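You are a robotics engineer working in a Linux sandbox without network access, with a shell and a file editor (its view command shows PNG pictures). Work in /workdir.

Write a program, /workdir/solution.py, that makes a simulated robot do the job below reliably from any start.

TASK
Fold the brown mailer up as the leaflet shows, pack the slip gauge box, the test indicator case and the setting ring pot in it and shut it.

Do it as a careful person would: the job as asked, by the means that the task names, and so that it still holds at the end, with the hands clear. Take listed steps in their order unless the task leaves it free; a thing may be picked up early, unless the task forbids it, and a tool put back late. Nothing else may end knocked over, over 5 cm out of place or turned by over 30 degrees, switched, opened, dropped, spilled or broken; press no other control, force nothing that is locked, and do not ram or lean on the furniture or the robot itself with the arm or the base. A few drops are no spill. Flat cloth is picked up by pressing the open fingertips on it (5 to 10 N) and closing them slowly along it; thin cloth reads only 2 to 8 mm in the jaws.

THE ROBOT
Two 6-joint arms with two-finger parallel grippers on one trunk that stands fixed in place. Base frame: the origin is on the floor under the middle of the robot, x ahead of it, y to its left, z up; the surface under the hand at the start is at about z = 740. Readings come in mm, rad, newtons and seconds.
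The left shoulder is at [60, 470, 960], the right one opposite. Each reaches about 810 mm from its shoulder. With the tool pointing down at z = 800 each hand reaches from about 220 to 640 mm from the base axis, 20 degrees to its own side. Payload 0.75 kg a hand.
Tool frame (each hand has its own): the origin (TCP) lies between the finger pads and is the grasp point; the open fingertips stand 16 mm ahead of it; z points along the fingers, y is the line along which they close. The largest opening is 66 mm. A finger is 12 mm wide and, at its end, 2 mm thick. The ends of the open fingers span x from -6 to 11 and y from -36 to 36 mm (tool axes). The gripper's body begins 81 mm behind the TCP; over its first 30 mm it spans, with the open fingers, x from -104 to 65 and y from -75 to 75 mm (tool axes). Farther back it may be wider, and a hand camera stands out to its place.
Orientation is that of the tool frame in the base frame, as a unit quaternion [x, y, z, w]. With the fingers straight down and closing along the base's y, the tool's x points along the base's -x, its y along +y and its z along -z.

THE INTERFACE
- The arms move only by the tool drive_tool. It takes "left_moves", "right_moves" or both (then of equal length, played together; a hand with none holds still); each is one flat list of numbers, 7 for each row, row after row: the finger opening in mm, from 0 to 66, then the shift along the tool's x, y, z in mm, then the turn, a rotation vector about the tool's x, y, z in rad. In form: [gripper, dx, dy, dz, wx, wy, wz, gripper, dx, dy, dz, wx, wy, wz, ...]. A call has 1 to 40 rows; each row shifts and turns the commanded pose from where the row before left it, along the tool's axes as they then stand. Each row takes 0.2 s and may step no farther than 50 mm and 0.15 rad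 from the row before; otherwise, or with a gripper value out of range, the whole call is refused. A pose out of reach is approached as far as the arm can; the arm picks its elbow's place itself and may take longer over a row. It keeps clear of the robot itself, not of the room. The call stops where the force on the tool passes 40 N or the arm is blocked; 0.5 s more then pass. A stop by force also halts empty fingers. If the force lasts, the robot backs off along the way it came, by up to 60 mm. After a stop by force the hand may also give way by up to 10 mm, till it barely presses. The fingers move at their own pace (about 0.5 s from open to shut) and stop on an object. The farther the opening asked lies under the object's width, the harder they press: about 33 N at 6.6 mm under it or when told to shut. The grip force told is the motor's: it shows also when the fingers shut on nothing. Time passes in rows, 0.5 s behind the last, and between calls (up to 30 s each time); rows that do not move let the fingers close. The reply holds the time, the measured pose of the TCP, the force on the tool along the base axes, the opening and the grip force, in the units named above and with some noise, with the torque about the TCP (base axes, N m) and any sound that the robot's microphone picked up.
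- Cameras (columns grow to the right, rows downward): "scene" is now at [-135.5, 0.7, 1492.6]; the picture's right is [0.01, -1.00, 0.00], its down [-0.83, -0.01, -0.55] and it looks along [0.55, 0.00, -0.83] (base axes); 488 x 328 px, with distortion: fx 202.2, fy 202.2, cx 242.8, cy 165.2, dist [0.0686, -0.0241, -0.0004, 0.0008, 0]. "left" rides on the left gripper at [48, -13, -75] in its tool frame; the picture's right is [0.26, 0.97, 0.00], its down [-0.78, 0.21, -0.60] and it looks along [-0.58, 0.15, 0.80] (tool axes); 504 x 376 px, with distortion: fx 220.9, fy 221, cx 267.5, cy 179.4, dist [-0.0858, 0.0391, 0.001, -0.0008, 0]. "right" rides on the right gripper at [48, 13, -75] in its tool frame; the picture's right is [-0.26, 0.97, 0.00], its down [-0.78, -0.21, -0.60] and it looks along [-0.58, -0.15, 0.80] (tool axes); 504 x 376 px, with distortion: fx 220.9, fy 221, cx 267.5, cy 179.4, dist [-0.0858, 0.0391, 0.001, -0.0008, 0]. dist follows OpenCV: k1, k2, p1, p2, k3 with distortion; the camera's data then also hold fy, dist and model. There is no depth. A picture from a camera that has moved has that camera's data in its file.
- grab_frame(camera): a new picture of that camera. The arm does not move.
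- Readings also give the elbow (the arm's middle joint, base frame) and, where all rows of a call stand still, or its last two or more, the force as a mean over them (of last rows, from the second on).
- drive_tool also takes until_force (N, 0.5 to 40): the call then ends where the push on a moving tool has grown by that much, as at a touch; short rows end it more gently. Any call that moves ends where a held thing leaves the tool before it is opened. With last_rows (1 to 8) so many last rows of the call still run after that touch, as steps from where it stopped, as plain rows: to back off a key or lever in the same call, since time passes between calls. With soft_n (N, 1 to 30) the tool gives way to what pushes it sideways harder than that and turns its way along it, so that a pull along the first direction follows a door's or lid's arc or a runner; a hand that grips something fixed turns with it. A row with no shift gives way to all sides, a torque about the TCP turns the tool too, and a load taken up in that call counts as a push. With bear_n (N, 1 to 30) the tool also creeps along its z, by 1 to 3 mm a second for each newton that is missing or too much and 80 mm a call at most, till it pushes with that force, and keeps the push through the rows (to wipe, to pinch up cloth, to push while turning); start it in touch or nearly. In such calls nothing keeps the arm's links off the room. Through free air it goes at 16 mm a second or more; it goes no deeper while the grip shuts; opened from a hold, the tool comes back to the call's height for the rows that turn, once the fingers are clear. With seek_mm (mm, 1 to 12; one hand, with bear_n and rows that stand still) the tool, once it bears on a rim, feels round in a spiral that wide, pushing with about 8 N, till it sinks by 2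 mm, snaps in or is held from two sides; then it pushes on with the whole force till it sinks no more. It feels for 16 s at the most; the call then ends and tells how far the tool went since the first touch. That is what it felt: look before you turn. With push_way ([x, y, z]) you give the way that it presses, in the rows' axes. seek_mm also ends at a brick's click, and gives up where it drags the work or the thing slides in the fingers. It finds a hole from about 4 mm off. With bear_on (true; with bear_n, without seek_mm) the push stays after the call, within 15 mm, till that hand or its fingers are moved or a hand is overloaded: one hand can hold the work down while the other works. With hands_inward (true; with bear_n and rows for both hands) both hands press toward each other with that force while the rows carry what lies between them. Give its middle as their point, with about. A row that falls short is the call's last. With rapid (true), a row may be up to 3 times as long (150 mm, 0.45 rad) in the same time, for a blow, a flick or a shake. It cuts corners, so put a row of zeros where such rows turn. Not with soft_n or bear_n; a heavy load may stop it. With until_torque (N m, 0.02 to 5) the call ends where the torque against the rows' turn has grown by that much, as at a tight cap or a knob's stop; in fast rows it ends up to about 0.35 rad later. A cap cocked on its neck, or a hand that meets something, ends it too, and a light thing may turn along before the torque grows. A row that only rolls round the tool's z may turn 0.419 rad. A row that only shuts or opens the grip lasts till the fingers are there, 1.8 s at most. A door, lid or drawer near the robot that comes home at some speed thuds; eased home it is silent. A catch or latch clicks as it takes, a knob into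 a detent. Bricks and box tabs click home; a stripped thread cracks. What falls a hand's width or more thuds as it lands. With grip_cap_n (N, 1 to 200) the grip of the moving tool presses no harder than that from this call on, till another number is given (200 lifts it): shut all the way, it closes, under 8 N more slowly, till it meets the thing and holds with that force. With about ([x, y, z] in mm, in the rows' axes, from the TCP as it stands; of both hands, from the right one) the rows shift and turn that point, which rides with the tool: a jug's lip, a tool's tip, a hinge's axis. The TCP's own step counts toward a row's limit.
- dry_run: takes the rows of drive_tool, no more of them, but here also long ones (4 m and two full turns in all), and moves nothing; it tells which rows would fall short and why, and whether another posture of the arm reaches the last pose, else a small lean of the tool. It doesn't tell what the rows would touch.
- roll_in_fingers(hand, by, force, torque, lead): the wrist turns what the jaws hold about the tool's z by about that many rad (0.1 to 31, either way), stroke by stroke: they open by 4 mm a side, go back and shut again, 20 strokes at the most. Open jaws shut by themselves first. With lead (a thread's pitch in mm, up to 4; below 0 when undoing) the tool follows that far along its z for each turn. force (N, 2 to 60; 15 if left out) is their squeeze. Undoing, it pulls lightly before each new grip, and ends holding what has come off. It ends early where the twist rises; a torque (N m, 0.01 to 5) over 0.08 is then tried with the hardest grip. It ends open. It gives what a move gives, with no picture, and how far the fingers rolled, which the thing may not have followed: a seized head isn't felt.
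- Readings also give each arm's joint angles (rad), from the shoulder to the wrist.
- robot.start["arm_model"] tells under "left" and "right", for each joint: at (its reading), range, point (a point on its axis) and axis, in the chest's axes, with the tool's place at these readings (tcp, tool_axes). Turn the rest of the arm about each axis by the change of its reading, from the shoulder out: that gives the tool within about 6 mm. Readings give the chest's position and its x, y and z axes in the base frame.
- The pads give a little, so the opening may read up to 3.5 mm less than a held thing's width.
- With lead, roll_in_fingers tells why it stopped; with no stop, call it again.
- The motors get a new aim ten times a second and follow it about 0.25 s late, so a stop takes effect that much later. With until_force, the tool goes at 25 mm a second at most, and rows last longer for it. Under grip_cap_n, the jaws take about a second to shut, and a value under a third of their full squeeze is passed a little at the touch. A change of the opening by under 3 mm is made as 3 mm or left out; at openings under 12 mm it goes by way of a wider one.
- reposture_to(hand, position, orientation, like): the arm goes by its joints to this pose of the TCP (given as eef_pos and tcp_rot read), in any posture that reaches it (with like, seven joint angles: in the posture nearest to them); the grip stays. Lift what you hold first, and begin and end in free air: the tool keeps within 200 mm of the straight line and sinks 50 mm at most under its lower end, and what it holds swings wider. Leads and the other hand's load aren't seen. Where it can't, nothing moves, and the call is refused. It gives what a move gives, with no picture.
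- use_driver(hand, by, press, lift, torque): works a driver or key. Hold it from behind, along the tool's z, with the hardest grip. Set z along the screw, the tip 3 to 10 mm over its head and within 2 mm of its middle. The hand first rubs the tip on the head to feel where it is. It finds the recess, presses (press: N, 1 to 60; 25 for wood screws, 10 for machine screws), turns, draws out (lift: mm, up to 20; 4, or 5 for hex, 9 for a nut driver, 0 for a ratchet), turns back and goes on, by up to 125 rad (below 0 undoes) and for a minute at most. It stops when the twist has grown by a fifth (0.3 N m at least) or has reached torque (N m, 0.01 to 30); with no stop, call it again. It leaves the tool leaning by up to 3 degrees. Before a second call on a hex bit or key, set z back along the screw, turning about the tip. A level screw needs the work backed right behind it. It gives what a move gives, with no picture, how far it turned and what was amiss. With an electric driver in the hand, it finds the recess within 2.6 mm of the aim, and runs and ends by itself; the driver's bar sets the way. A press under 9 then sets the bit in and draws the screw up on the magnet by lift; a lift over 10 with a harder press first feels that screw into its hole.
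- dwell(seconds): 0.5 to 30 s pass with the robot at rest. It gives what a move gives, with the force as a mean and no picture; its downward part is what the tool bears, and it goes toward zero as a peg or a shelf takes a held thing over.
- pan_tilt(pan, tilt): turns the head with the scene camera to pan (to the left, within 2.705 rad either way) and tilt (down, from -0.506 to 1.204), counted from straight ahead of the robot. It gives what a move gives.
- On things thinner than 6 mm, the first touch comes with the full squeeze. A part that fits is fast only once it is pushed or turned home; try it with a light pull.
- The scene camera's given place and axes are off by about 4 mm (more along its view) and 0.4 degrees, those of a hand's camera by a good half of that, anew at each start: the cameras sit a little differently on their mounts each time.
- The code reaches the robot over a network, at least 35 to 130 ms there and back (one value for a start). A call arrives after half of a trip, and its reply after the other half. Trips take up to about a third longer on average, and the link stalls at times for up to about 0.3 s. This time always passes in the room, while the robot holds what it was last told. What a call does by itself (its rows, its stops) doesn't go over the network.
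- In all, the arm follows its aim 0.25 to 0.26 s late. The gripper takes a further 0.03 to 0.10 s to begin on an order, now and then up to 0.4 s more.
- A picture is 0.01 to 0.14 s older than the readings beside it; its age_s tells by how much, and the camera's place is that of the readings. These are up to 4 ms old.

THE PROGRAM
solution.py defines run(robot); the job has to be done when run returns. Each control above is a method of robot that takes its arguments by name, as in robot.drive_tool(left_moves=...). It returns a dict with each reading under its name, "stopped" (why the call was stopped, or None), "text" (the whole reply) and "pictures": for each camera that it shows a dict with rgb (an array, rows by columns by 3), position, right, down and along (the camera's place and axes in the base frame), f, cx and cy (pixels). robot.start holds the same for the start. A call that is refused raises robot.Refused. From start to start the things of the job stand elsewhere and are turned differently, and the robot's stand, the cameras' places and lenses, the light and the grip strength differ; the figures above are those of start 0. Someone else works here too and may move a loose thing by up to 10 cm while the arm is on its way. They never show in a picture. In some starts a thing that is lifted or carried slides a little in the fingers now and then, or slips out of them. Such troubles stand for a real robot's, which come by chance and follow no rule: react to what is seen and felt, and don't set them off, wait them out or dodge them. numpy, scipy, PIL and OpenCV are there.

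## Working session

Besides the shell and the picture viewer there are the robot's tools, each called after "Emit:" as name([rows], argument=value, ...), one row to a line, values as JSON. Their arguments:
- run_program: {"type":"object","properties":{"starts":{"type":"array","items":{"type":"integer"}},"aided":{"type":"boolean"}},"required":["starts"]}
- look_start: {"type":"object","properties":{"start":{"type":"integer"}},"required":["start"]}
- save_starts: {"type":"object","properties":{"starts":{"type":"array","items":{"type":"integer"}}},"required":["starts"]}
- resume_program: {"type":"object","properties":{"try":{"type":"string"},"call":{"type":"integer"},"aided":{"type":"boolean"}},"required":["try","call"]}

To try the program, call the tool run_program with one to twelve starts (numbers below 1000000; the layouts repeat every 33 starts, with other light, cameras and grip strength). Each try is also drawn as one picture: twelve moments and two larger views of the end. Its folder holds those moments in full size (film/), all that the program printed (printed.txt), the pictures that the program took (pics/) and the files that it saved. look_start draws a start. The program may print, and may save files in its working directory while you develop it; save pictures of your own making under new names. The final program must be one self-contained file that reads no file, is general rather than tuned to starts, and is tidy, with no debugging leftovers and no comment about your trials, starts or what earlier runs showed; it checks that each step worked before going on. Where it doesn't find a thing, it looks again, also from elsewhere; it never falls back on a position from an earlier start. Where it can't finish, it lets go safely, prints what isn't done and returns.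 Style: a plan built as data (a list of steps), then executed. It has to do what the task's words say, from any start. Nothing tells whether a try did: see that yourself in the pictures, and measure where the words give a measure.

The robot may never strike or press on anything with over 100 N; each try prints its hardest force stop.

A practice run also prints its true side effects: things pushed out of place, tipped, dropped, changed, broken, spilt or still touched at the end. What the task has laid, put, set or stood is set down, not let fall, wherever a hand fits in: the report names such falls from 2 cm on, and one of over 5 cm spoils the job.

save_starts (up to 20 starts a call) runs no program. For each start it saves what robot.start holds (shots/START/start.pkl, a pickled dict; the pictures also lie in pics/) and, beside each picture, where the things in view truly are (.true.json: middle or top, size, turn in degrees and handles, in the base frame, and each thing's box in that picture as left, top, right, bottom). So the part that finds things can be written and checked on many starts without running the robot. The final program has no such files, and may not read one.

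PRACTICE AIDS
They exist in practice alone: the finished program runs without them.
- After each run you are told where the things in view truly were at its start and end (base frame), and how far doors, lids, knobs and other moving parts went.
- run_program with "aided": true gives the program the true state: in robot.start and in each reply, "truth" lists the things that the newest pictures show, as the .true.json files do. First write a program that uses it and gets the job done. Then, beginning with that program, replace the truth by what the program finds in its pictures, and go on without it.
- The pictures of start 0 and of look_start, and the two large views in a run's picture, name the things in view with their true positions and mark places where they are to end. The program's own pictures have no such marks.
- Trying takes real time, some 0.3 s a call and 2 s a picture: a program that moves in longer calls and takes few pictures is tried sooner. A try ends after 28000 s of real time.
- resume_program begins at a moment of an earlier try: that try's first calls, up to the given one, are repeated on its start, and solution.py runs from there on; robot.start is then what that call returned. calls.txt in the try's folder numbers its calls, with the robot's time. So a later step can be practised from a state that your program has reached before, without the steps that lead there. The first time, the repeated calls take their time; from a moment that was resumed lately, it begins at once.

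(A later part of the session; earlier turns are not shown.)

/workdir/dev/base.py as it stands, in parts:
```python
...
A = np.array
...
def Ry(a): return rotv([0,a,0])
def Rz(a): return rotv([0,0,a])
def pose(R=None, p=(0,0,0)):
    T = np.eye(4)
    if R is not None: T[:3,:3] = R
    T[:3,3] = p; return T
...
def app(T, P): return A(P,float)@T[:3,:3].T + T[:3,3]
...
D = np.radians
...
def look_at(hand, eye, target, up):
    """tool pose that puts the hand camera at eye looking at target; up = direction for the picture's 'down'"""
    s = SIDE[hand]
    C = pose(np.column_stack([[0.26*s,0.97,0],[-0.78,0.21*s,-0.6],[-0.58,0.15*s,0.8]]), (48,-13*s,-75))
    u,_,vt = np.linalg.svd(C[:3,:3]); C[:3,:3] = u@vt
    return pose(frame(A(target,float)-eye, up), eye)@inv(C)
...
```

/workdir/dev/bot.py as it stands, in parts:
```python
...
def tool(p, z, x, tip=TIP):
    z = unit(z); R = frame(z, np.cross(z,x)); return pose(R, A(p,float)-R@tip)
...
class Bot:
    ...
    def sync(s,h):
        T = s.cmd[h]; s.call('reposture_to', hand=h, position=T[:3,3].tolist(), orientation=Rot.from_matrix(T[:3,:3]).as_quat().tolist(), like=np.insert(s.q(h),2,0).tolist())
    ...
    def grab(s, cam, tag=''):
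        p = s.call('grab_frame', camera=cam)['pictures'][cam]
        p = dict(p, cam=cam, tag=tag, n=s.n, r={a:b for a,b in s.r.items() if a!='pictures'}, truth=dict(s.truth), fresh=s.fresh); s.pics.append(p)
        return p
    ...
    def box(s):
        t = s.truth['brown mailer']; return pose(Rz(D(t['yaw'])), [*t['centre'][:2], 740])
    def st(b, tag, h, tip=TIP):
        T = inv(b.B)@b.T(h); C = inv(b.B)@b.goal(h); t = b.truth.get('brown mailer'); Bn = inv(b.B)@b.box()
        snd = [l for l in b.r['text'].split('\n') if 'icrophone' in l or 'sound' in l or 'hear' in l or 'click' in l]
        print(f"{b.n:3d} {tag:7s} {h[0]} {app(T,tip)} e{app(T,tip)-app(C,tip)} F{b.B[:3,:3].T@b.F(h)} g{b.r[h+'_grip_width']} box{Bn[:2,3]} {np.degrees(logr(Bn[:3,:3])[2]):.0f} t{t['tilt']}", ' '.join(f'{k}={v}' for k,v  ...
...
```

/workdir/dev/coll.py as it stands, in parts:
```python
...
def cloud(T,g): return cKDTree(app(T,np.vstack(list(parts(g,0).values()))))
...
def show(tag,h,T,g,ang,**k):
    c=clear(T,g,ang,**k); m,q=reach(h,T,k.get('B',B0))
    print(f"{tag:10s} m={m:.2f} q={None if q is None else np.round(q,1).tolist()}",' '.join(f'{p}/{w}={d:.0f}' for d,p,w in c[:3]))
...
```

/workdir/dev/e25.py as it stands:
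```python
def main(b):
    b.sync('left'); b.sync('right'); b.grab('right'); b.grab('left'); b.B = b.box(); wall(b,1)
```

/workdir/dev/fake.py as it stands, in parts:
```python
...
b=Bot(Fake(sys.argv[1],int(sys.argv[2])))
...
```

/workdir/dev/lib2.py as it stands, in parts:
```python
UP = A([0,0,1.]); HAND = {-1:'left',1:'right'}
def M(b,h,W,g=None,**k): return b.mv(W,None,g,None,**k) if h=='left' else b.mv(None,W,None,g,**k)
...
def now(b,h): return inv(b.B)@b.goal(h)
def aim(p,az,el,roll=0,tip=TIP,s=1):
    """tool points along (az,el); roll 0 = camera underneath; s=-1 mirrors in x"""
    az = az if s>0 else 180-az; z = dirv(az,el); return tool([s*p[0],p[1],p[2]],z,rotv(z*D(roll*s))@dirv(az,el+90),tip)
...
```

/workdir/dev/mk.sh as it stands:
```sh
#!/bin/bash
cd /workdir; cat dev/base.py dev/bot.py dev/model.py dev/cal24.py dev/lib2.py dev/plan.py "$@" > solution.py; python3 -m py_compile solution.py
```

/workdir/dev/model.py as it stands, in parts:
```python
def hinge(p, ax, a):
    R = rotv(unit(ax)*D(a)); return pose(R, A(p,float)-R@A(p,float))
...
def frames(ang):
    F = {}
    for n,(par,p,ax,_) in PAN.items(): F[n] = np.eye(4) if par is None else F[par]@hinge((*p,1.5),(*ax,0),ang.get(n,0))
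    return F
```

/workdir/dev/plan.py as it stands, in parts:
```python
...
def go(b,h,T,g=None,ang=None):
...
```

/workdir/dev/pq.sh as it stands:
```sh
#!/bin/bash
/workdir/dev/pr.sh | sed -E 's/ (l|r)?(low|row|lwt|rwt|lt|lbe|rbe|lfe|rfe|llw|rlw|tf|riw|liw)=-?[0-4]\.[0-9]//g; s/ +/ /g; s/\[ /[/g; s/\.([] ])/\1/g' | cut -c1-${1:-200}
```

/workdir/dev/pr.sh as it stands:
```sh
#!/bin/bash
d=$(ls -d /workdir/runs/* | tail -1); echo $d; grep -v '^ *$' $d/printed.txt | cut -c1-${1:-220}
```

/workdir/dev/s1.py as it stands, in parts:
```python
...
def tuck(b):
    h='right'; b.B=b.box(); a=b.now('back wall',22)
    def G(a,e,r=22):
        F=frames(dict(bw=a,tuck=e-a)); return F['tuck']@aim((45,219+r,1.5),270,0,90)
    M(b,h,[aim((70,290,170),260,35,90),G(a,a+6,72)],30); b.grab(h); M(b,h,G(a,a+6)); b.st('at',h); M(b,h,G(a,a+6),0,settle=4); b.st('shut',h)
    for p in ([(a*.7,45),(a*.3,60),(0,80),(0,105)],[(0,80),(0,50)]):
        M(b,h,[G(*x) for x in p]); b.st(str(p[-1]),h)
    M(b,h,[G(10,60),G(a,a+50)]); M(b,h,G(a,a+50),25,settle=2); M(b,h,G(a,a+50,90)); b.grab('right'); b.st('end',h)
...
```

```bash
cd /workdir
cat > dev/s5.py <<'E'
def Wp(s,x,z,lean,tilt,g,f=(0,0),y=0):
    R=Ry(D(lean*s))@aim((0,0,0),90,90-tilt,0)[:3,:3]; tip=A([3,np.sign(-R[0,1]*s)*g/2,16]); return pose(R,A([s*x,y,z])-R@tip),A([s*f[0],0,f[1]]),g
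def Pf(s,a,r,x=-60,lean=20):
    F=frames(dict(fw=a))['fw']; return F@tool((s*(x-(r-12)*np.tan(D(lean))),-56.5-r,1.5),(s*np.sin(D(lean)),np.cos(D(lean)),0),(s,0,0))
def Pw(s,ow,ro,rho,lean,tilt,g,Mo=100,Mr=0,off=0):
    F=frames(dict(row=ow,rwt=ro/2,riw=ro/2)); p=app(F['riw'],(158.2+rho,0,-off)); h=app(F['rwt'],(154.7,0,1.5)); n=F['riw'][:3,2]
    if Mr: f=np.linalg.solve([[-p[2],p[0]-98.3],[-(p[2]-h[2]),p[0]-h[0]]],[Mo,Mr]) if ro>=60 else n[[0,2]]*Mr/(rho+4)
    else: f=n[[0,2]]*Mo/(rho+60)
    return Wp(s,p[0],p[2],lean,tilt,g,f)
def wall(b,s):
    h=HAND[s]; o=HAND[-s]; b.B=b.box(); a=b.now('front wall',75); I=np.interp; tl=lambda t: hinge((-208*s,0,0),(0,-s,0),t)
    go(b,h,Pw(s,14,0,90,45,0,0)[0],0); go(b,o,Pf(s,a,85),30); M(b,o,Pf(s,a,14)); M(b,o,Pf(s,a,14),0,settle=4); b.st('grip',o)
    M(b,o,[Pf(s,89,14),tl(5)@Pf(s,89,14)]); b.grab(h); b.st('tilt',o)
    M(b,h,[Pw(s,4,0,65,45,0,0,0),Pw(s,4,0,36,45,0,0,0)]); b.st('under',h)
    H=Pf(s,89,14); M(b,o,[H,(H,-12*UP)],step=6); b.st('hold',o)
    tip=lambda: A([3,np.sign(-now(b,h)[0,1]*s)*b.g[h]/2,16])
    for aa in ((15,25,35,45),(55,65,75,85)):
        M(b,h,[Pw(s,a,I(a,[10,40],[0,30]),36,I(a,[10,90],[45,15]),0,I(a,[40,90],[0,40]),I(a,[10,40],[0,120])) for a in aa]); b.st(f'a{aa[-1]}',h,tip())
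    for aa in ((40,50),(60,75),(90,),(105,),(120,),(135,)):
        M(b,h,[Pw(s,90,a,I(a,[90,135],[36,30]),I(a,[30,135],[15,0]),I(a,[30,110],[0,25]),I(a,[30,90],[40,56]),100,90) for a in aa]); b.st(f'r{aa[-1]}',h,tip())
        if aa[-1] in (90,135): b.grab(o)
    if b.now('right inner wall')+b.now('right wall top')<115: return
    for g,z in ((44,26),(32,22),(20,18),(10,16),(0,16)):
        M(b,h,Wp(s,94.8-g/2,z,0,25,g),settle=3); b.st(f'g{g}',h,tip()); print(b.r[h+'_gripper_force'])
    b.grab(o); M(b,h,Wp(s,94.8-15,16,0,25,30),settle=3); b.st('open',h); M(b,h,Wp(s,94.8-15,90,0,25,30,y=-25)); b.grab(h); b.st('up',h)
    M(b,o,H); M(b,o,H,24,settle=2); M(b,o,Pf(s,89,85)); b.grab(h); b.st('free',o)
E
dev/mk.sh dev/s5.py dev/e25.py; python3 dev/fake.py 048_start24 0; tail -2 runs/048*/calls.txt
cat > /tmp/c3.py <<'E'
__file__='/workdir/dev/coll.py'; exec(open(__file__).read()); exec(open('/workdir/dev/s5.py').read())
B=pose(Rz(D(-90)),[401,-41,740]); I=np.interp
ang=dict(fw=89,bw=88,lfe=90,lbe=90,rfe=90,rbe=90); H=Pf(1,89,14); show('hold','left',H,3,ang,B=B,ign=('fw',)); oc=cloud(H,3)
for a in (30,60,90,105,120,135):
    T,f,g=Pw(1,90,a,I(a,[90,135],[36,30]),I(a,[30,135],[15,0]),I(a,[30,110],[0,25]),I(a,[30,90],[40,56]),100,90); print(f); show(str(a),'right',T,g,dict(ang,row=90,rwt=a/2,riw=a/2),B=B,other=oc)
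E
python3 /tmp/c3.py
```

```text
Traceback (most recent call last):
  File "/workdir/dev/fake.py", line 28, in <module>
    with contextlib.redirect_stdout(o): main(b)
                                        ~~~~^^^
  File "<string>", line 326, in main
  File "<string>", line 316, in wall
  File "<string>", line 200, in M
  File "<string>", line 142, in mv
RuntimeError: limit right [1.12, 0.23, 2.27, -1.12, 0.33, -3.06]
 13
140 367.3 s drive_tool
141 372.8 s drive_tool
hold       m=0.50 q=[0.9, 0.7, 1.6, 0.3, 0.6, 2.2] fm/lfe=0 fp/lfe=3 rail/llw=41
[-1.9  0.  -1.1]
30         m=0.74 q=[0.7, 0.5, 1.7, 0.3, 0.8, 0.5] fp/riw=5 rail/tuck=21 block/tuck=25
[-0.1  0.  -2.7]
60         m=0.60 q=[0.8, 0.5, 1.7, 0.0, 0.7, 0.8] block/tuck=8 fp/riw=9 fm/riw=29
[-0.1  0.  -2.3]
90         m=0.49 q=[0.9, 0.5, 1.8, -0.3, 0.6, 1.1] block/tuck=0 fp/riw=11 fm/rwt=18
[-0.1  0.  -2.5]
105        m=0.46 q=[0.9, 0.5, 1.8, -0.5, 0.6, 1.3] fp/riw=10 block/tuck=10 fm/row=17
[-0.   0.  -2.9]
120        m=0.48 q=[0.9, 0.5, 1.8, -0.6, 0.6, 1.4] fp/riw=9 block/tuck=14 fm/row=21
[ 0.   0.  -3.5]
135        m=0.50 q=[0.9, 0.5, 1.8, -0.6, 0.6, 1.4] fp/riw=7 block/tuck=14 fm/row=26
```

```bash
cd /workdir && sed -i 's/x=-60,lean=20/x=-52,lean=12/; s/I(a,\[30,110\],\[0,25\])/I(a,[30,85],[0,25])/' dev/s5.py && sed -i 's/I(a,\[30,110\],\[0,25\])/I(a,[30,85],[0,25])/' /tmp/c3.py && dev/mk.sh dev/s5.py dev/e25.py; python3 dev/fake.py 048_start24 83; python3 /tmp/c3.py | grep m=
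```

```text
ok 22 calls []
hold       m=0.46 q=[1.0, 0.8, 1.4, 0.1, 0.8, 2.4] fm/lfe=9 fp/lfe=9 rail/llw=42
30         m=0.74 q=[0.7, 0.5, 1.7, 0.3, 0.8, 0.5] fp/riw=5 rail/tuck=21 block/tuck=25
60         m=0.52 q=[0.8, 0.4, 1.8, -0.1, 0.6, 0.9] fp/riw=9 block/tuck=13 fm/riw=28
90         m=0.42 q=[0.9, 0.5, 1.8, -0.6, 0.5, 1.4] fp/riw=10 block/tuck=15 fm/rwt=17
105        m=0.45 q=[0.9, 0.5, 1.8, -0.6, 0.6, 1.4] fp/riw=9 block/tuck=14 fm/row=17
120        m=0.48 q=[0.9, 0.5, 1.8, -0.6, 0.6, 1.4] fp/riw=9 block/tuck=14 fm/row=21
135        m=0.50 q=[0.9, 0.5, 1.8, -0.6, 0.6, 1.4] fp/riw=7 block/tuck=14 fm/row=26
```

Emit:
resume_program(try="048_start24", call=141, aided=true)

```text
start 24: the program ran to its end; ended at 419 s after 35 calls; force stops 0; side effects: parcel tray was pushed out of place; picture: runs/049_start24/film.png
truly, at the start (base frame, mm): brown mailer middle [348.0, -96.0, 741.0], turned -87.0 degrees; slip gauge box middle [553.0, 241.0, 754.0], turned -89.0 degrees; brown mailer inside top [352.0, -96.0, 743.0], turned -87.0 degrees; test indicator case middle [473.0, 246.0, 754.0], turned -98.0 degrees; setting ring pot middle [395.0, 250.0, 754.0], turned -93.0 degrees; outgoing tray middle [473.0, 246.0, 747.0], turned -93.0 degrees; red banana plug middle [552.0, 345.0, 746.0], turned -90.0 degrees; red banana plug middle [552.0, 385.0, 746.0], turned -90.0 degrees; yellow banana plug middle [552.0, 430.0, 746.0], turned -90.0 degrees; brown mailer front wall middle [265.0, -99.0, 741.0], turned to 0.0 degrees (shut 90.0, open 0.0); brown mailer left front ear middle [261.0, 20.0, 741.0], turned to -0.0 degrees (shut 90.0, open 0.0); brown mailer left outer wall middle [342.0, 29.0, 741.0], turned to -0.0 degrees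 (shut 90.0, open 0.0); brown mailer left inner wall middle [340.0, 88.0, 741.0], turned to 0.0 degrees (shut 90.0, open 0.0); brown mailer left wall top middle [341.0, 59.0, 741.0], turned to 0.0 degrees (shut 90.0, open 0.0); brown mailer right front ear middle [272.0, -219.0, 741.0], turned to -0.0 degrees (shut 90.0, open 0.0); brown mailer back wall middle [431.0, -92.0, 741.0], turned to -0.0 degrees (shut 90.0, open 0.0)
truly, at the end (base frame, mm): brown mailer middle [401.0, -41.0, 741.0], turned -91.0 degrees; slip gauge box middle [436.0, 331.0, 754.0], turned -86.0 degrees; brown mailer inside top [405.0, -41.0, 743.0], turned -91.0 degrees; test indicator case middle [356.0, 331.0, 754.0], turned -95.0 degrees; setting ring pot middle [278.0, 332.0, 754.0], turned -90.0 degrees; brown mailer right inner wall middle [400.0, -151.0, 805.0], turned to 36.2 degrees (shut 90.0, open 0.0); brown mailer right wall top middle [400.0, -172.0, 786.0], turned to 55.3 degrees (shut 90.0, open 0.0); brown mailer right front ear middle [366.0, -136.0, 769.0], turned to 88.8 degrees (shut 90.0, open 0.0); brown mailer left front ear middle [368.0, 54.0, 769.0], turned to 91.5 degrees (shut 90.0, open 0.0); brown mailer right lid wing middle [460.0, -148.0, 851.0], turned to 0.2 degrees (shut 90.0, open 0.0); brown mailer right outer wall middle [400.0, -156.0, 762.0], turned to 50.2 degrees (shut 90.0, open 0.0); brown mailer right back ear middle [433.0, -137.0, 767.0], turned to 88.7 degrees (shut 90.0, open 0.0); brown mailer front wall middle [342.0, -40.0, 768.0], turned to 84.5 degrees (shut 90.0, open 0.0); brown mailer left back ear middle [435.0, 53.0, 768.0], turned to 90.6 degrees (shut 90.0, open 0.0); brown mailer left lid wing middle [462.0, 65.0, 851.0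], turned to 0.2 degrees (shut 90.0, open 0.0); brown mailer left outer wall middle [403.0, 84.0, 742.0], turned to 0.9 degrees (shut 90.0, open 0.0)
truly, parts that move: brown mailer front wall turns from 90 (shut) to 0 (open) degrees: 0 at the start, 0 to 141.2 on the way, 84.5 at the end; brown mailer left front ear turns from 90 (shut) to 0 (open) degrees: -0 at the start, -13.6 to 153.4 on the way, 91.5 at the end; brown mailer left outer wall turns from 90 (shut) to 0 (open) degrees: -0 at the start, -0 to 3.1 on the way, 0.9 at the end; brown mailer left inner wall turns from 90 (shut) to 0 (open) degrees: 0 at the start, 0 to 0.6 on the way, 0.5 at the end; brown mailer left wall top turns from 90 (shut) to 0 (open) degrees: 0 at the start, -0.5 to 0.7 on the way, 0.7 at the end; brown mailer right front ear turns from 90 (shut) to 0 (open) degrees: -0 at the start, -13.6 to 150.5 on the way, 88.8 at the end; brown mailer back wall turns from 90 (shut) to 0 (open) degrees: -0 at the start, -0 to 161.5 on the way, 88 at the end; brown mailer right lid wing turns from 90 (shut) to 0 (open) degrees: 0.2 at the start, 0.2 to 0.2 on the way, 0.2 at the end
```

```bash
cd /workdir && dev/pq.sh 170
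```

```text
/workdir/runs/049_start24
 8 grip l [-50.5 -57 15.6] e[1.9 2.7 0.5] F[-0.5 -0.4 0.9] g2.0 box[-0.1 3 ] 0 t0 lbe=91 lfe=92 bw=88 fw=76 rfe=90 
 10 tilt l [-55 -54.6 28.8] e[-0.6 2.1 -0.2] F[4.2 2.7 -1.8] g2.0 box[-3 1.9] 0 t6 lbe=91 lfe=92 bw=88 fw=85 
 11 under r [195.7 1.4 6.7] e[1.6 1.4 0 ] F[1.8 -1.5 1.2] g0.0 box[-4 1.9] 0 t6 lbe=91 lfe=92 bw=88 fw=85 rfe=90 rbe=94 
 12 hold l [-55.2 -55.7 15.2] e[-2.8 1.1 -0.3] F[-1.9 0.1 16.4] g2.0 box[-5 0.9] 0 t0 lbe=91 lfe=92 bw=88 fw=89 rfe=90 row=9 rbe=94 
 13 a45 r [149.2 1.3 80.6] e[-0.8 1.3 1.3] F[1.8 0.1 -2.4] g3.9 box[-5 1.9] 0 t0 lbe=91 lfe=92 fw=89 rfe=90 riw=8 rwt=9 row=52 rbe=94 
 14 a85 r [87.3 -0.6 94.4] e[-0.6 -0.6 0 ] F[3.7 -2.8 1.9] g35.5 box[-5 1.9] 0 t0 lbe=91 lfe=92 fw=89 rfe=90 riw=6 rwt=8 row=90 rbe=94 
 15 r50 r [67.8 1 86.3] e[-0.9 1 1.3] F[-1.4 2.6 -0.8] g44.9 box[-5 1.9] 0 t0 lbe=91 lfe=92 fw=89 rfe=90 riw=13 rwt=31 row=90 rbe=94 
 16 r75 r [58.8 0.5 70.9] e[-0.9 0.5 0.1] F[-1 0.8 4.2] g52.3 box[-5 1.9] 0 t0 lbe=91 lfe=92 fw=89 rfe=90 riw=13 rwt=59 row=90 rbe=94 
 17 r90 r [56.9 0.3 59.9] e[-0.5 0.3 -0.9] F[-0.8 1.2 3.4] g56.6 box[-5 1.9] 0 t0 lbe=91 lfe=92 fw=89 rfe=90 riw=12 rwt=79 row=89 rbe=94 
 19 r105 r [60.2 0.5 51.2] e[0.6 0.5 -0.2] F[3.7 -2.6 4.9] g56.2 box[-5 1.9] 0 t0 lbe=91 lfe=92 fw=89 rfe=90 riw=13 rwt=94 row=86 rbe=94 
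 20 r120 r [61.4 0.3 46 ] e[-2.5 0.3 2.8] F[0.9 -0.9 4.9] g56.6 box[-5 1.9] 0 t0 lbe=91 lfe=92 fw=89 rfe=90 riw=26 rwt=91 row=86 rbe=94 
 21 r135 r [65.6 0.3 38 ] e[-4 0.3 1 ] F[-1.6 0.2 3.2] g56.9 box[-5 1.9] 0 t0 lbe=91 lfe=92 fw=89 rfe=89 riw=47 rwt=87 row=87 rbe=89 
 23 g44 r [69.4 -0 28.3] e[-3.4 -0 2.3] F[1.2 -1.7 3 ] g44.5 box[-5 1.9] 0 t0 lbe=91 lfe=92 fw=89 rfe=89 riw=52 rwt=98 row=89 rbe=89 
0.7
 24 g32 r [71.6 -0.3 26.5] e[-7.2 -0.3 4.5] F[-0.4 -0.8 4 ] g32.8 box[-4 1.9] 0 t0 lbe=91 lfe=92 bw=88 fw=89 rfe=89 riw=56 rwt=98 row=89 rbe=89 
0.4
 25 g20 r [75.3 -0.5 24.4] e[-9.5 -0.5 6.4] F[0.7 -3.1 8.1] g21.1 box[-4 0.9] 0 t0 lbe=91 lfe=92 bw=88 fw=89 rfe=89 riw=63 rwt=97 row=89 rbe=89 
3.2
 26 g10 r [80.3 -0.3 24.2] e[-9.5 -0.3 8.2] F[3.6 -6.1 14.5] g19.9 box[-4 0.9] 0 t0 lbe=91 lfe=92 bw=88 fw=89 rfe=89 riw=67 rwt=93 row=89 rbe=89 
19.1
 27 g0 r [85.2 -0.2 24.1] e[-9.6 -0.2 8.1] F[3.6 -6 14.3] g19.9 box[-4 0.9] 0 t0 lbe=91 lfe=92 bw=88 fw=89 rfe=90 riw=68 rwt=93 row=89 rbe=89 
19.4
 29 open r [87.3 1.2 19.8] e[-7.5 1.2 3.8] F[0.4 -1.7 3.7] g30.0 box[-4 0.9] 0 t0 lbe=91 lfe=92 bw=88 fw=89 rfe=89 riw=63 rwt=96 row=89 rbe=89 
 31 up r [94.9 -24.9 90.2] e[0.1 0.1 0.2] F[-3.1 2.1 -1.6] g29.6 box[-3 -0.1] -1 t0 lbe=91 lfe=92 fw=89 rfe=89 riw=36 rwt=55 row=50 rbe=89 
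 35 free l [-67.1 -57.3 85.5] e[0.5 0.7 -0.9] F[4.7 3.4 -1.5] g24.2 box[0 0] 0 t0 lbe=91 lfe=92 fw=84 rfe=89 riw=36 rwt=55 row=50 rbe=89 
```

```bash
cd /workdir && python3 dev/mont.py 049 3 0.9 2:8; grep -i -E "click|sound|heard" -r runs/049*/printed.txt | head; python3 - <<'E'
import pickle
L=pickle.load(open('/workdir/runs/049_start24/log.pkl','rb'))['log']
print(L[26][3]['text'][:1500])
E
```

```text
time_s: 411.6
left_eef_pos: [346.0, 19.8, 772.8]
left_tcp_rot: [-0.699, 0.706, -0.086, -0.073]
left_wrist_force: [0.8, 0.9, 16.2]
left_mean force: [-0.19, 1.35, 16.63]
left_wrist_torque: [-0.15, -0.06, 0.03]
left_grip_width: 2.0
left_gripper_force: 22.2
left_joint angles: [0.963, 0.749, 0.0, 1.431, 0.164, 0.77, 2.416]
left_elbow: [201.9, 266.2, 1139.0]
right_eef_pos: [396.3, -130.3, 779.8]
right_tcp_rot: [0.039, 0.975, 0.012, 0.216]
right_wrist_force: [-6.2, -3.6, 14.6]
right_mean force: [-6.1, -3.5, 14.27]
right_wrist_torque: [0.1, 0.11, -0.06]
right_grip_width: 19.9
right_gripper_force: 19.4
right_joint angles: [0.93, 0.581, 0.0, 1.798, -0.651, 0.586, 1.525]
right_elbow: [188.1, -298.1, 1178.0]
right joints allow a turn about the tool's z of: [1.396, -4.538]
chest position: [-0.3, -0.1, 959.9]
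chest axes: [[1.0, 0.0, 0.0005], [0.0, 1.0, 0.0], [-0.0005, 0.0, 1.0]]
head pan, tilt: [0.03, 0.894]
```

View /tmp/m.png

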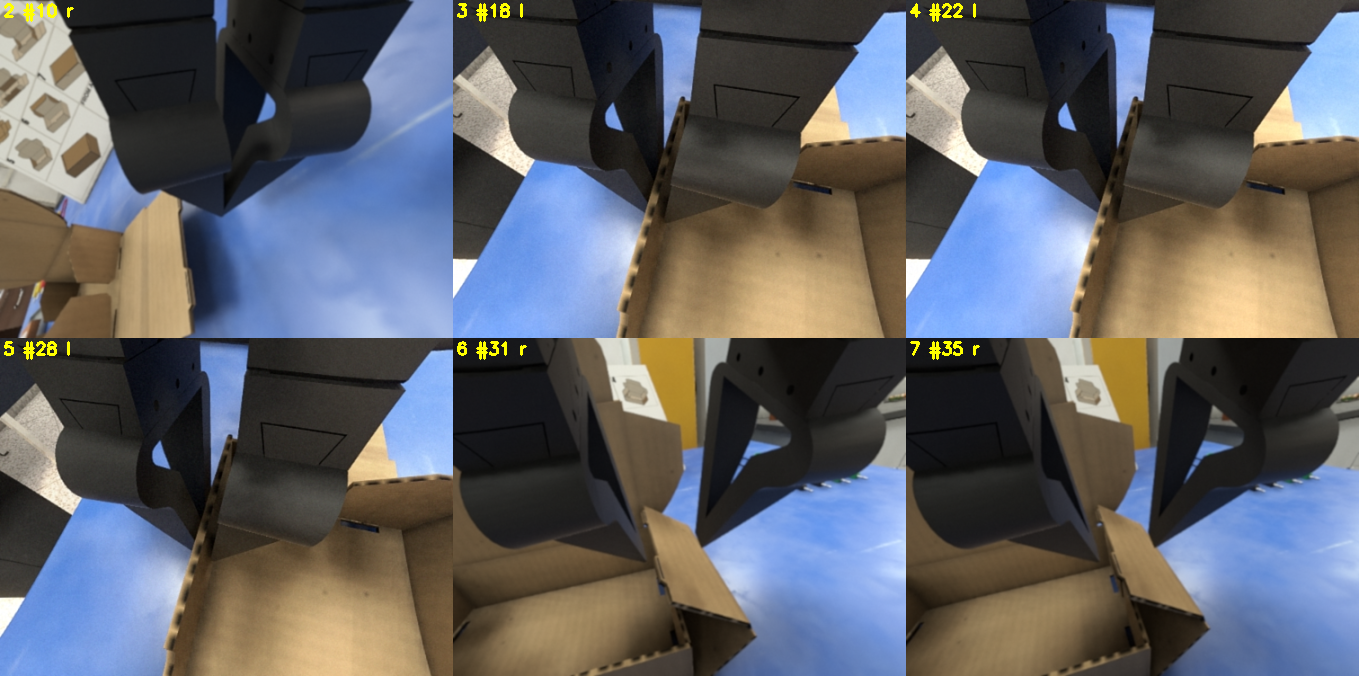

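```bash
cd /workdir
python3 - <<'E'
s=open('/workdir/dev/s5.py').read()
i=s.index("    for g,z in ((44,26)"); j=s.index("    b.grab(o); M(b,h,Wp(s,94.8-15,16")
s=s[:i]+'''    def Sq(lean,g,z=9,x=100.3):
        R=Ry(D(lean*s))@aim((0,0,0),90,65,0)[:3,:3]; t=A([3,-np.sign(-R[0,1]*s)*g/2,16]); up=max(0,-lean)
        return pose(R,A([s*(x-4+45*np.tan(D(up))),0,z])-R@t)
    M(b,h,[(Sq(0,44,22),(0,0,0),44),(Sq(0,36,12),(0,0,0),36),(Sq(0,32,9),(0,0,0),32)],settle=2); b.st('low',h,tip())
    w=lambda: b.r[h+'_grip_width']
    M(b,h,Sq(0,26),0,settle=5); b.st('shut',h,tip()); print(b.r[h+'_gripper_force'])
    for lean in (6,-6,6,-6,6,0):
        M(b,h,Sq(lean,w()),0,settle=2); b.st(f'l{lean}',h,tip())
'''+s[j:]
open('/workdir/dev/s5.py','w').write(s)
E
dev/mk.sh dev/s5.py dev/e25.py; python3 dev/fake.py 048_start24 83
```

```text
ok 22 calls []
```

Emit:
resume_program(try="048_start24", call=141, aided=true)

```text
start 24: the program ran to its end; ended at 423 s after 38 calls; force stops 0; side effects: parcel tray was pushed out of place; picture: runs/050_start24/film.png
truly, at the start (base frame, mm): brown mailer middle [348.0, -96.0, 741.0], turned -87.0 degrees; slip gauge box middle [553.0, 241.0, 754.0], turned -89.0 degrees; brown mailer inside top [352.0, -96.0, 743.0], turned -87.0 degrees; test indicator case middle [473.0, 246.0, 754.0], turned -98.0 degrees; setting ring pot middle [395.0, 250.0, 754.0], turned -93.0 degrees; outgoing tray middle [473.0, 246.0, 747.0], turned -93.0 degrees; red banana plug middle [552.0, 345.0, 746.0], turned -90.0 degrees; red banana plug middle [552.0, 385.0, 746.0], turned -90.0 degrees; yellow banana plug middle [552.0, 430.0, 746.0], turned -90.0 degrees; brown mailer front wall middle [265.0, -99.0, 741.0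], turned to 0.0 degrees (shut 90.0, open 0.0); brown mailer left front ear middle [261.0, 20.0, 741.0], turned to -0.0 degrees (shut 90.0, open 0.0); brown mailer left outer wall middle [342.0, 29.0, 741.0], turned to -0.0 degrees (shut 90.0, open 0.0); brown mailer left inner wall middle [340.0, 88.0, 741.0], turned to 0.0 degrees (shut 90.0, open 0.0); brown mailer left wall top middle [341.0, 59.0, 741.0], turned to 0.0 degrees (shut 90.0, open 0.0); brown mailer right front ear middle [272.0, -219.0, 741.0], turned to -0.0 degrees (shut 90.0, open 0.0); brown mailer back wall middle [431.0, -92.0, 741.0], turned to -0.0 degrees (shut 90.0, open 0.0)
truly, at the end (base frame, mm): brown mailer middle [403.0, -41.0, 741.0], turned -91.0 degrees; slip gauge box middle [436.0, 331.0, 754.0], turned -86.0 degrees; brown mailer inside top [407.0, -42.0, 743.0], turned -91.0 degrees; test indicator case middle [356.0, 331.0, 754.0], turned -95.0 degrees; setting ring pot middle [278.0, 332.0, 754.0], turned -90.0 degrees; brown mailer right wall top middle [401.0, -137.0, 795.0], turned to 80.1 degrees (shut 90.0, open 0.0); brown mailer right front ear middle [369.0, -136.0, 767.0], turned to 89.5 degrees (shut 90.0, open 0.0); brown mailer left front ear middle [372.0, 53.0, 767.0], turned to 91.5 degrees (shut 90.0, open 0.0); brown mailer right inner wall middle [401.0, -133.0, 770.0], turned to 99.0 degrees (shut 90.0, open 0.0); brown mailer right outer wall middle [401.0, -140.0, 768.0], turned to 89.5 degrees (shut 90.0, open 0.0); brown mailer right lid wing middle [460.0, -149.0, 851.0], turned to 0.2 degrees (shut 90.0, open 0.0); brown mailer front wall middle [346.0, -41.0, 768.0], turned to 89.1 degrees (shut 90.0, open 0.0); brown mailer left back ear middle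 [437.0, 53.0, 767.0], turned to 90.6 degrees (shut 90.0, open 0.0); brown mailer left lid wing middle [464.0, 64.0, 851.0], turned to 0.2 degrees (shut 90.0, open 0.0); brown mailer left outer wall middle [405.0, 84.0, 742.0], turned to 0.5 degrees (shut 90.0, open 0.0); brown mailer lid middle [462.0, -42.0, 849.0], turned to 0.4 degrees (shut 90.0, open 0.0)
truly, parts that move: brown mailer front wall turns from 90 (shut) to 0 (open) degrees: 0 at the start, 0 to 89.1 on the way, 89.1 at the end; brown mailer left front ear turns from 90 (shut) to 0 (open) degrees: -0 at the start, -0 to 91.6 on the way, 91.5 at the end; brown mailer left outer wall turns from 90 (shut) to 0 (open) degrees: -0 at the start, -0 to 3.2 on the way, 0.5 at the end; brown mailer left inner wall turns from 90 (shut) to 0 (open) degrees: 0 at the start, 0 to 0.5 on the way, 0.5 at the end; brown mailer left wall top turns from 90 (shut) to 0 (open) degrees: 0 at the start, -0.5 to 0.8 on the way, 0.7 at the end; brown mailer right front ear turns from 90 (shut) to 0 (open) degrees: -0 at the start, -0 to 90.5 on the way, 89.5 at the end; brown mailer back wall turns from 90 (shut) to 0 (open) degrees: -0 at the start, -0 to 88.2 on the way, 88.2 at the end; brown mailer left back ear turns from 90 (shut) to 0 (open) degrees: 90.8 at the start, 90.6 to 90.8 on the way, 90.6 at the end
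```

```bash
cd /workdir && dev/pq.sh 190 | tail -14
```

```text
 20 r120 r [61.7 0.4 45.4] e[-2.2 0.4 2.2] F[1.1 -2.1 5.8] g55.8 box[-4 1.9] 0 t0 lbe=91 lfe=92 fw=89 rfe=90 riw=26 rwt=91 row=86 rbe=95 
 21 r135 r [64.9 0.2 38.7] e[-4.7 0.2 1.8] F[-1 -0.6 3 ] g56.2 box[-4 1.9] 0 t0 lbe=91 lfe=92 fw=89 rfe=90 riw=43 rwt=88 row=87 rbe=90 
 23 low r [64 0.9 10.5] e[-0.3 0.9 1.5] F[0.3 -0.6 4.4] g32.4 box[-4 1.9] 0 t0 lbe=91 lfe=92 bw=88 fw=89 rfe=90 riw=54 rwt=99 row=90 rbe=91 
 24 shut r [89.5 4.9 11.1] e[6.2 4.9 2.1] F[1.4 -0.3 0.6] g8.6 box[-5.1 3.9] 2 t0 lbe=91 lfe=92 bw=88 fw=89 rfe=90 riw=109 rwt=71 row=90 rbe=90 
22.4
 25 l6 r [90.1 2.1 11.3] e[-1.9 2.1 1.9] F[-5 4.2 -2.6] g9.0 box[-4 1.9] 1 t0 lbe=91 lfe=92 bw=88 fw=89 rfe=90 riw=109 rwt=71 row=90 rbe=90 
 26 l-6 r [92.1 -0.3 10.7] e[-4.5 -0.3 2.2] F[1.2 -1.5 2.4] g9.0 box[-3 0.9] 0 t0 lbe=91 lfe=92 bw=88 fw=89 rfe=90 riw=100 rwt=80 row=90 rbe=90 ['heard: click, click']
 27 l6 r [91.4 -0.3 9.6] e[-0.5 -0.3 0.1] F[-2.4 1.9 -1.6] g9.0 box[-3 0.9] 0 t0 lbe=91 lfe=92 bw=88 fw=89 rfe=90 riw=100 rwt=80 row=90 rbe=90 
 28 l-6 r [92.6 -1.4 9.9] e[-4 -1.4 1.4] F[1.2 -1.9 0.8] g9.0 box[-3 -0.1] 0 t0 lbe=91 lfe=92 bw=88 fw=89 rfe=90 riw=100 rwt=80 row=90 rbe=90 
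 29 l6 r [91.6 -1.4 9 ] e[-0.2 -1.4 -0.5] F[-2.1 0.5 -0.8] g9.0 box[-3 -0.1] 0 t0 lbe=91 lfe=92 bw=88 fw=89 rfe=90 riw=100 rwt=80 row=90 rbe=90 
 30 l0 r [91.6 -0.2 9.2] e[-0.2 -0.2 0.2] F[3.4 -3.3 2.9] g8.6 box[-3 0.9] 0 t0 lbe=91 lfe=92 bw=88 fw=89 rfe=90 riw=100 rwt=80 row=90 rbe=90 
 32 open r [95 1.1 15.1] e[0.2 1.1 -0.9] F[-2.5 1.6 -2.8] g30.4 box[-3 0.9] 0 t0 lbe=91 lfe=92 bw=88 fw=89 rfe=90 riw=99 rwt=80 row=90 rbe=90 
 34 up r [95.1 -24.1 90 ] e[0.3 0.9 0 ] F[-3 2.4 -2.1] g30.4 box[-3 0.9] 0 t0 lbe=91 lfe=92 bw=88 fw=89 rfe=90 riw=99 rwt=80 row=90 
 38 free l [-67.4 -56.7 85.7] e[0.1 1.2 -0.7] F[3.8 2.3 -1.2] g24.2 box[-0 2] 0 t0 lbe=91 lfe=92 fw=89 rfe=90 riw=99 rwt=80 row=90 
```

```bash
cd /workdir
sed -i "s/b.now('right inner wall')+b.now('right wall top')/b.now(h+' inner wall')+b.now(h+' wall top')/; s/for lean in (6,-6,6,-6,6,0)/for lean in (-6,6,-6,0)/" dev/s5.py
cat > dev/e28.py <<'E'
def main(b):
    b.sync('left'); b.sync('right'); b.grab('right'); b.grab('left'); b.B = b.box(); go(b,'left',aim((-200,-40,170),20,65,0)); wall(b,-1)
    b.B=np.eye(4); go(b,'left',look_at('left',A([330,300,1000.]),(356,331,750),(1,0,0)),66) if 0 else None
E
dev/mk.sh dev/s5.py dev/e28.py; python3 dev/fake.py 050_start24 37
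```

```text
ok 24 calls []
```

Emit:
resume_program(try="050_start24", call=179, aided=true)

```text
start 24: the program ran to its end; ended at 482 s after 38 calls; force stops 0; side effects: parcel tray was pushed out of place; picture: runs/051_start24/film.png
truly, at the start (base frame, mm): brown mailer middle [348.0, -96.0, 741.0], turned -87.0 degrees; slip gauge box middle [553.0, 241.0, 754.0], turned -89.0 degrees; brown mailer inside top [352.0, -96.0, 743.0], turned -87.0 degrees; test indicator case middle [473.0, 246.0, 754.0], turned -98.0 degrees; setting ring pot middle [395.0, 250.0, 754.0], turned -93.0 degrees; outgoing tray middle [473.0, 246.0, 747.0], turned -93.0 degrees; red banana plug middle [552.0, 345.0, 746.0], turned -90.0 degrees; red banana plug middle [552.0, 385.0, 746.0], turned -90.0 degrees; yellow banana plug middle [552.0, 430.0, 746.0], turned -90.0 degrees; brown mailer front wall middle [265.0, -99.0, 741.0], turned to 0.0 degrees (shut 90.0, open 0.0); brown mailer left front ear middle [261.0, 20.0, 741.0], turned to -0.0 degrees (shut 90.0, open 0.0); brown mailer left outer wall middle [342.0, 29.0, 741.0], turned to -0.0 degrees (shut 90.0, open 0.0); brown mailer left inner wall middle [340.0, 88.0, 741.0], turned to 0.0 degrees (shut 90.0, open 0.0); brown mailer left wall top middle [341.0, 59.0, 741.0], turned to 0.0 degrees (shut 90.0, open 0.0); brown mailer right front ear middle [272.0, -219.0, 741.0], turned to -0.0 degrees (shut 90.0, open 0.0); brown mailer back wall middle [431.0, -92.0, 741.0], turned to -0.0 degrees (shut 90.0, open 0.0)
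truly, at the end (base frame, mm): brown mailer middle [403.0, -42.0, 741.0], turned -91.0 degrees; slip gauge box middle [439.0, 305.0, 754.0], turned -86.0 degrees; brown mailer inside top [407.0, -42.0, 743.0], turned -91.0 degrees; test indicator case middle [356.0, 331.0, 754.0], turned -95.0 degrees; setting ring pot middle [278.0, 332.0, 754.0], turned -90.0 degrees; brown mailer left wall top middle [405.0, 53.0, 795.0], turned to 79.9 degrees (shut 90.0, open 0.0); brown mailer right wall top middle [402.0, -137.0, 795.0], turned to 80.1 degrees (shut 90.0, open 0.0); brown mailer left front ear middle [373.0, 54.0, 767.0], turned to 89.5 degrees (shut 90.0, open 0.0); brown mailer right front ear middle [370.0, -136.0, 767.0], turned to 89.5 degrees (shut 90.0, open 0.0); brown mailer left inner wall middle [405.0, 50.0, 770.0], turned to 99.3 degrees (shut 90.0, open 0.0); brown mailer left outer wall middle [405.0, 57.0, 768.0], turned to 89.5 degrees (shut 90.0, open 0.0); brown mailer left lid wing middle [463.0, 64.0, 851.0], turned to 0.2 degrees (shut 90.0, open 0.0); brown mailer right inner wall middle [402.0, -133.0, 770.0], turned to 99.0 degrees (shut 90.0, open 0.0); brown mailer right outer wall middle [402.0, -140.0, 768.0], turned to 89.5 degrees (shut 90.0, open 0.0); brown mailer front wall middle [347.0, -41.0, 768.0], turned to 89.2 degrees (shut 90.0, open 0.0); brown mailer right lid wing middle [460.0, -149.0, 851.0], turned to 0.2 degrees (shut 90.0, open 0.0)
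truly, parts that move: brown mailer front wall turns from 90 (shut) to 0 (open) degrees: 0 at the start, 0 to 89.2 on the way, 89.2 at the end; brown mailer left front ear turns from 90 (shut) to 0 (open) degrees: -0 at the start, -0 to 91.6 on the way, 89.5 at the end; brown mailer left outer wall turns from 90 (shut) to 0 (open) degrees: -0 at the start, -0 to 90.5 on the way, 89.5 at the end; brown mailer left inner wall turns from 90 (shut) to 0 (open) degrees: 0 at the start, 0 to 110.5 on the way, 99.3 at the end; brown mailer left wall top turns from 90 (shut) to 0 (open) degrees: 0 at the start, -0.5 to 99.2 on the way, 79.9 at the end; brown mailer right front ear turns from 90 (shut) to 0 (open) degrees: -0 at the start, -0 to 90.5 on the way, 89.5 at the end; brown mailer back wall turns from 90 (shut) to 0 (open) degrees: -0 at the start, -0 to 89.2 on the way, 89.2 at the end; brown mailer left back ear turns from 90 (shut) to 0 (open) degrees: 90.8 at the start, 89.5 to 90.8 on the way, 89.5 at the end
```

```bash
cd /workdir && dev/pq.sh 190 | sed -E 's/ (l|r)(be|fe)=[0-9]+//g'
```

```text
/workdir/runs/051_start24
 10 grip r [52.2 -54.9 15.6] e[-0.3 1.9 0.1] F[1.8 -1 1.3] g2.0 box[-0 2] 0 t0 rwt=80 riw=99 row=90 fw=89 bw=88 
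 12 tilt r [54.7 -55.1 27.8] e[0.3 1.7 -1.2] F[-3.2 2.5 -2.3] g2.0 box[2 2] 0 t4 rwt=80 riw=99 row=90 fw=89 bw=88 
 13 under l [-197.4 7.9 12.2] e[-3.4 7.9 5.5] F[-4.2 -2.8 11 ] g0.0 box[3 2.1] 0 t4 rwt=80 riw=99 row=90 fw=89 bw=88 
 14 hold r [51.9 -55.5 15.5] e[-0.5 1.2 0 ] F[-2.8 3.1 13.7] g2.0 box[1 2] -1 t1 rwt=80 riw=99 row=90 fw=89 low=13 lwt=6 
 15 a45 l [-149.9 1.1 79.4] e[0 1.1 0.1] F[-0.3 0.1 -2.2] g3.9 box[-0 1] 0 t1 rwt=80 riw=99 row=90 fw=89 low=54 liw=8 lwt=9 
 16 a85 l [-88.8 1.3 93.7] e[-1 1.3 -0.6] F[-3.8 -2.9 0.6] g35.5 box[-0 1] 0 t0 rwt=80 riw=99 row=90 fw=89 low=90 liw=8 lwt=10 
 17 r50 l [-69 2.7 86.2] e[-0.2 2.7 1.2] F[2.1 3.1 -0.4] g45.6 box[-0 1] 0 t0 rwt=80 riw=99 row=90 fw=89 low=90 liw=13 lwt=34 
 18 r75 l [-58.5 2 71.3] e[1.2 2 0.6] F[1.4 1.4 3.4] g50.3 box[-0 1] 0 t0 rwt=80 riw=99 row=90 fw=89 low=90 liw=13 lwt=59 
 19 r90 l [-56.4 1.9 60.3] e[1 1.9 -0.5] F[1.4 0.2 3.2] g55.8 box[-0 1] 0 t0 rwt=80 riw=99 row=90 fw=89 low=89 liw=12 lwt=77 
 21 r105 l [-60 1.7 50.7] e[-0.4 1.7 -0.7] F[-2.8 -1.8 2.8] g55.8 box[-0 1] 0 t0 rwt=80 riw=99 row=90 fw=89 low=85 liw=11 lwt=95 
 22 r120 l [-61.3 1.9 45.5] e[2.6 1.9 2.3] F[0 -0.5 4.3] g56.2 box[-0 1] 0 t0 rwt=80 riw=99 row=90 fw=89 low=86 liw=23 lwt=92 
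 23 r135 l [-65.8 0.6 38.3] e[3.9 0.6 1.3] F[-0.3 0.6 3.3] g56.2 box[-0 1] 0 t0 rwt=80 riw=99 row=90 fw=89 low=86 liw=41 lwt=87 
 25 low l [-66.1 6.3 12.5] e[-1.8 6.3 3.5] F[-3.1 -0.6 5.2] g33.1 box[1 1] 0 t0 rwt=80 riw=99 row=90 fw=89 low=90 bw=88 liw=52 lwt=99 
 26 shut l [-87.4 7.7 12.5] e[-4.1 7.7 3.5] F[-0.5 1.5 1.1] g19.5 box[2 1] -1 t0 rwt=80 riw=99 row=90 fw=89 low=90 liw=88 lwt=78 
20.0
 27 l-6 l [-93.3 7 13.4] e[-2 7 5.4] F[-4.3 -1.2 5.5] g9.0 box[2 1] -1 t0 rwt=80 riw=99 row=90 fw=89 low=90 liw=110 lwt=70 
 28 l6 l [-92.8 6.5 13.2] e[-1 6.5 3.8] F[4.9 5.3 -0.8] g9.0 box[2 1] 0 t0 rwt=80 riw=99 row=90 fw=89 low=90 liw=110 lwt=70 
 29 l-6 l [-94.4 3.8 12.5] e[2.2 3.8 3.9] F[-2.8 -1.1 3.5] g9.0 box[1 0] 0 t0 rwt=80 riw=99 row=90 fw=89 low=90 liw=100 lwt=80 ['heard: click, click']
 30 l0 l [-94.2 4 12 ] e[-2.4 4 3 ] F[0.1 0.2 1.9] g8.6 box[1 0] 0 t0 rwt=80 riw=99 row=90 fw=89 low=90 liw=100 lwt=80 
 32 open l [-95.4 1.1 15.1] e[-0.6 1.1 -0.9] F[3.5 2.7 -2.4] g30.4 box[1 0] 0 t0 rwt=80 riw=99 row=90 fw=89 low=90 liw=99 lwt=80 
 34 up l [-94 -24 89.2] e[0.8 1 -0.8] F[3.5 2.8 -1.3] g30.4 box[1 0] 0 t0 rwt=80 riw=99 row=90 fw=89 low=90 bw=89 liw=99 lwt=80 
 38 free r [68.2 -58 86.2] e[0.7 -0 -0.3] F[-2.9 2.6 -2 ] g24.2 box[1 0] 0 t0 rwt=80 riw=99 row=90 fw=89 low=90 liw=99 lwt=80 
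```

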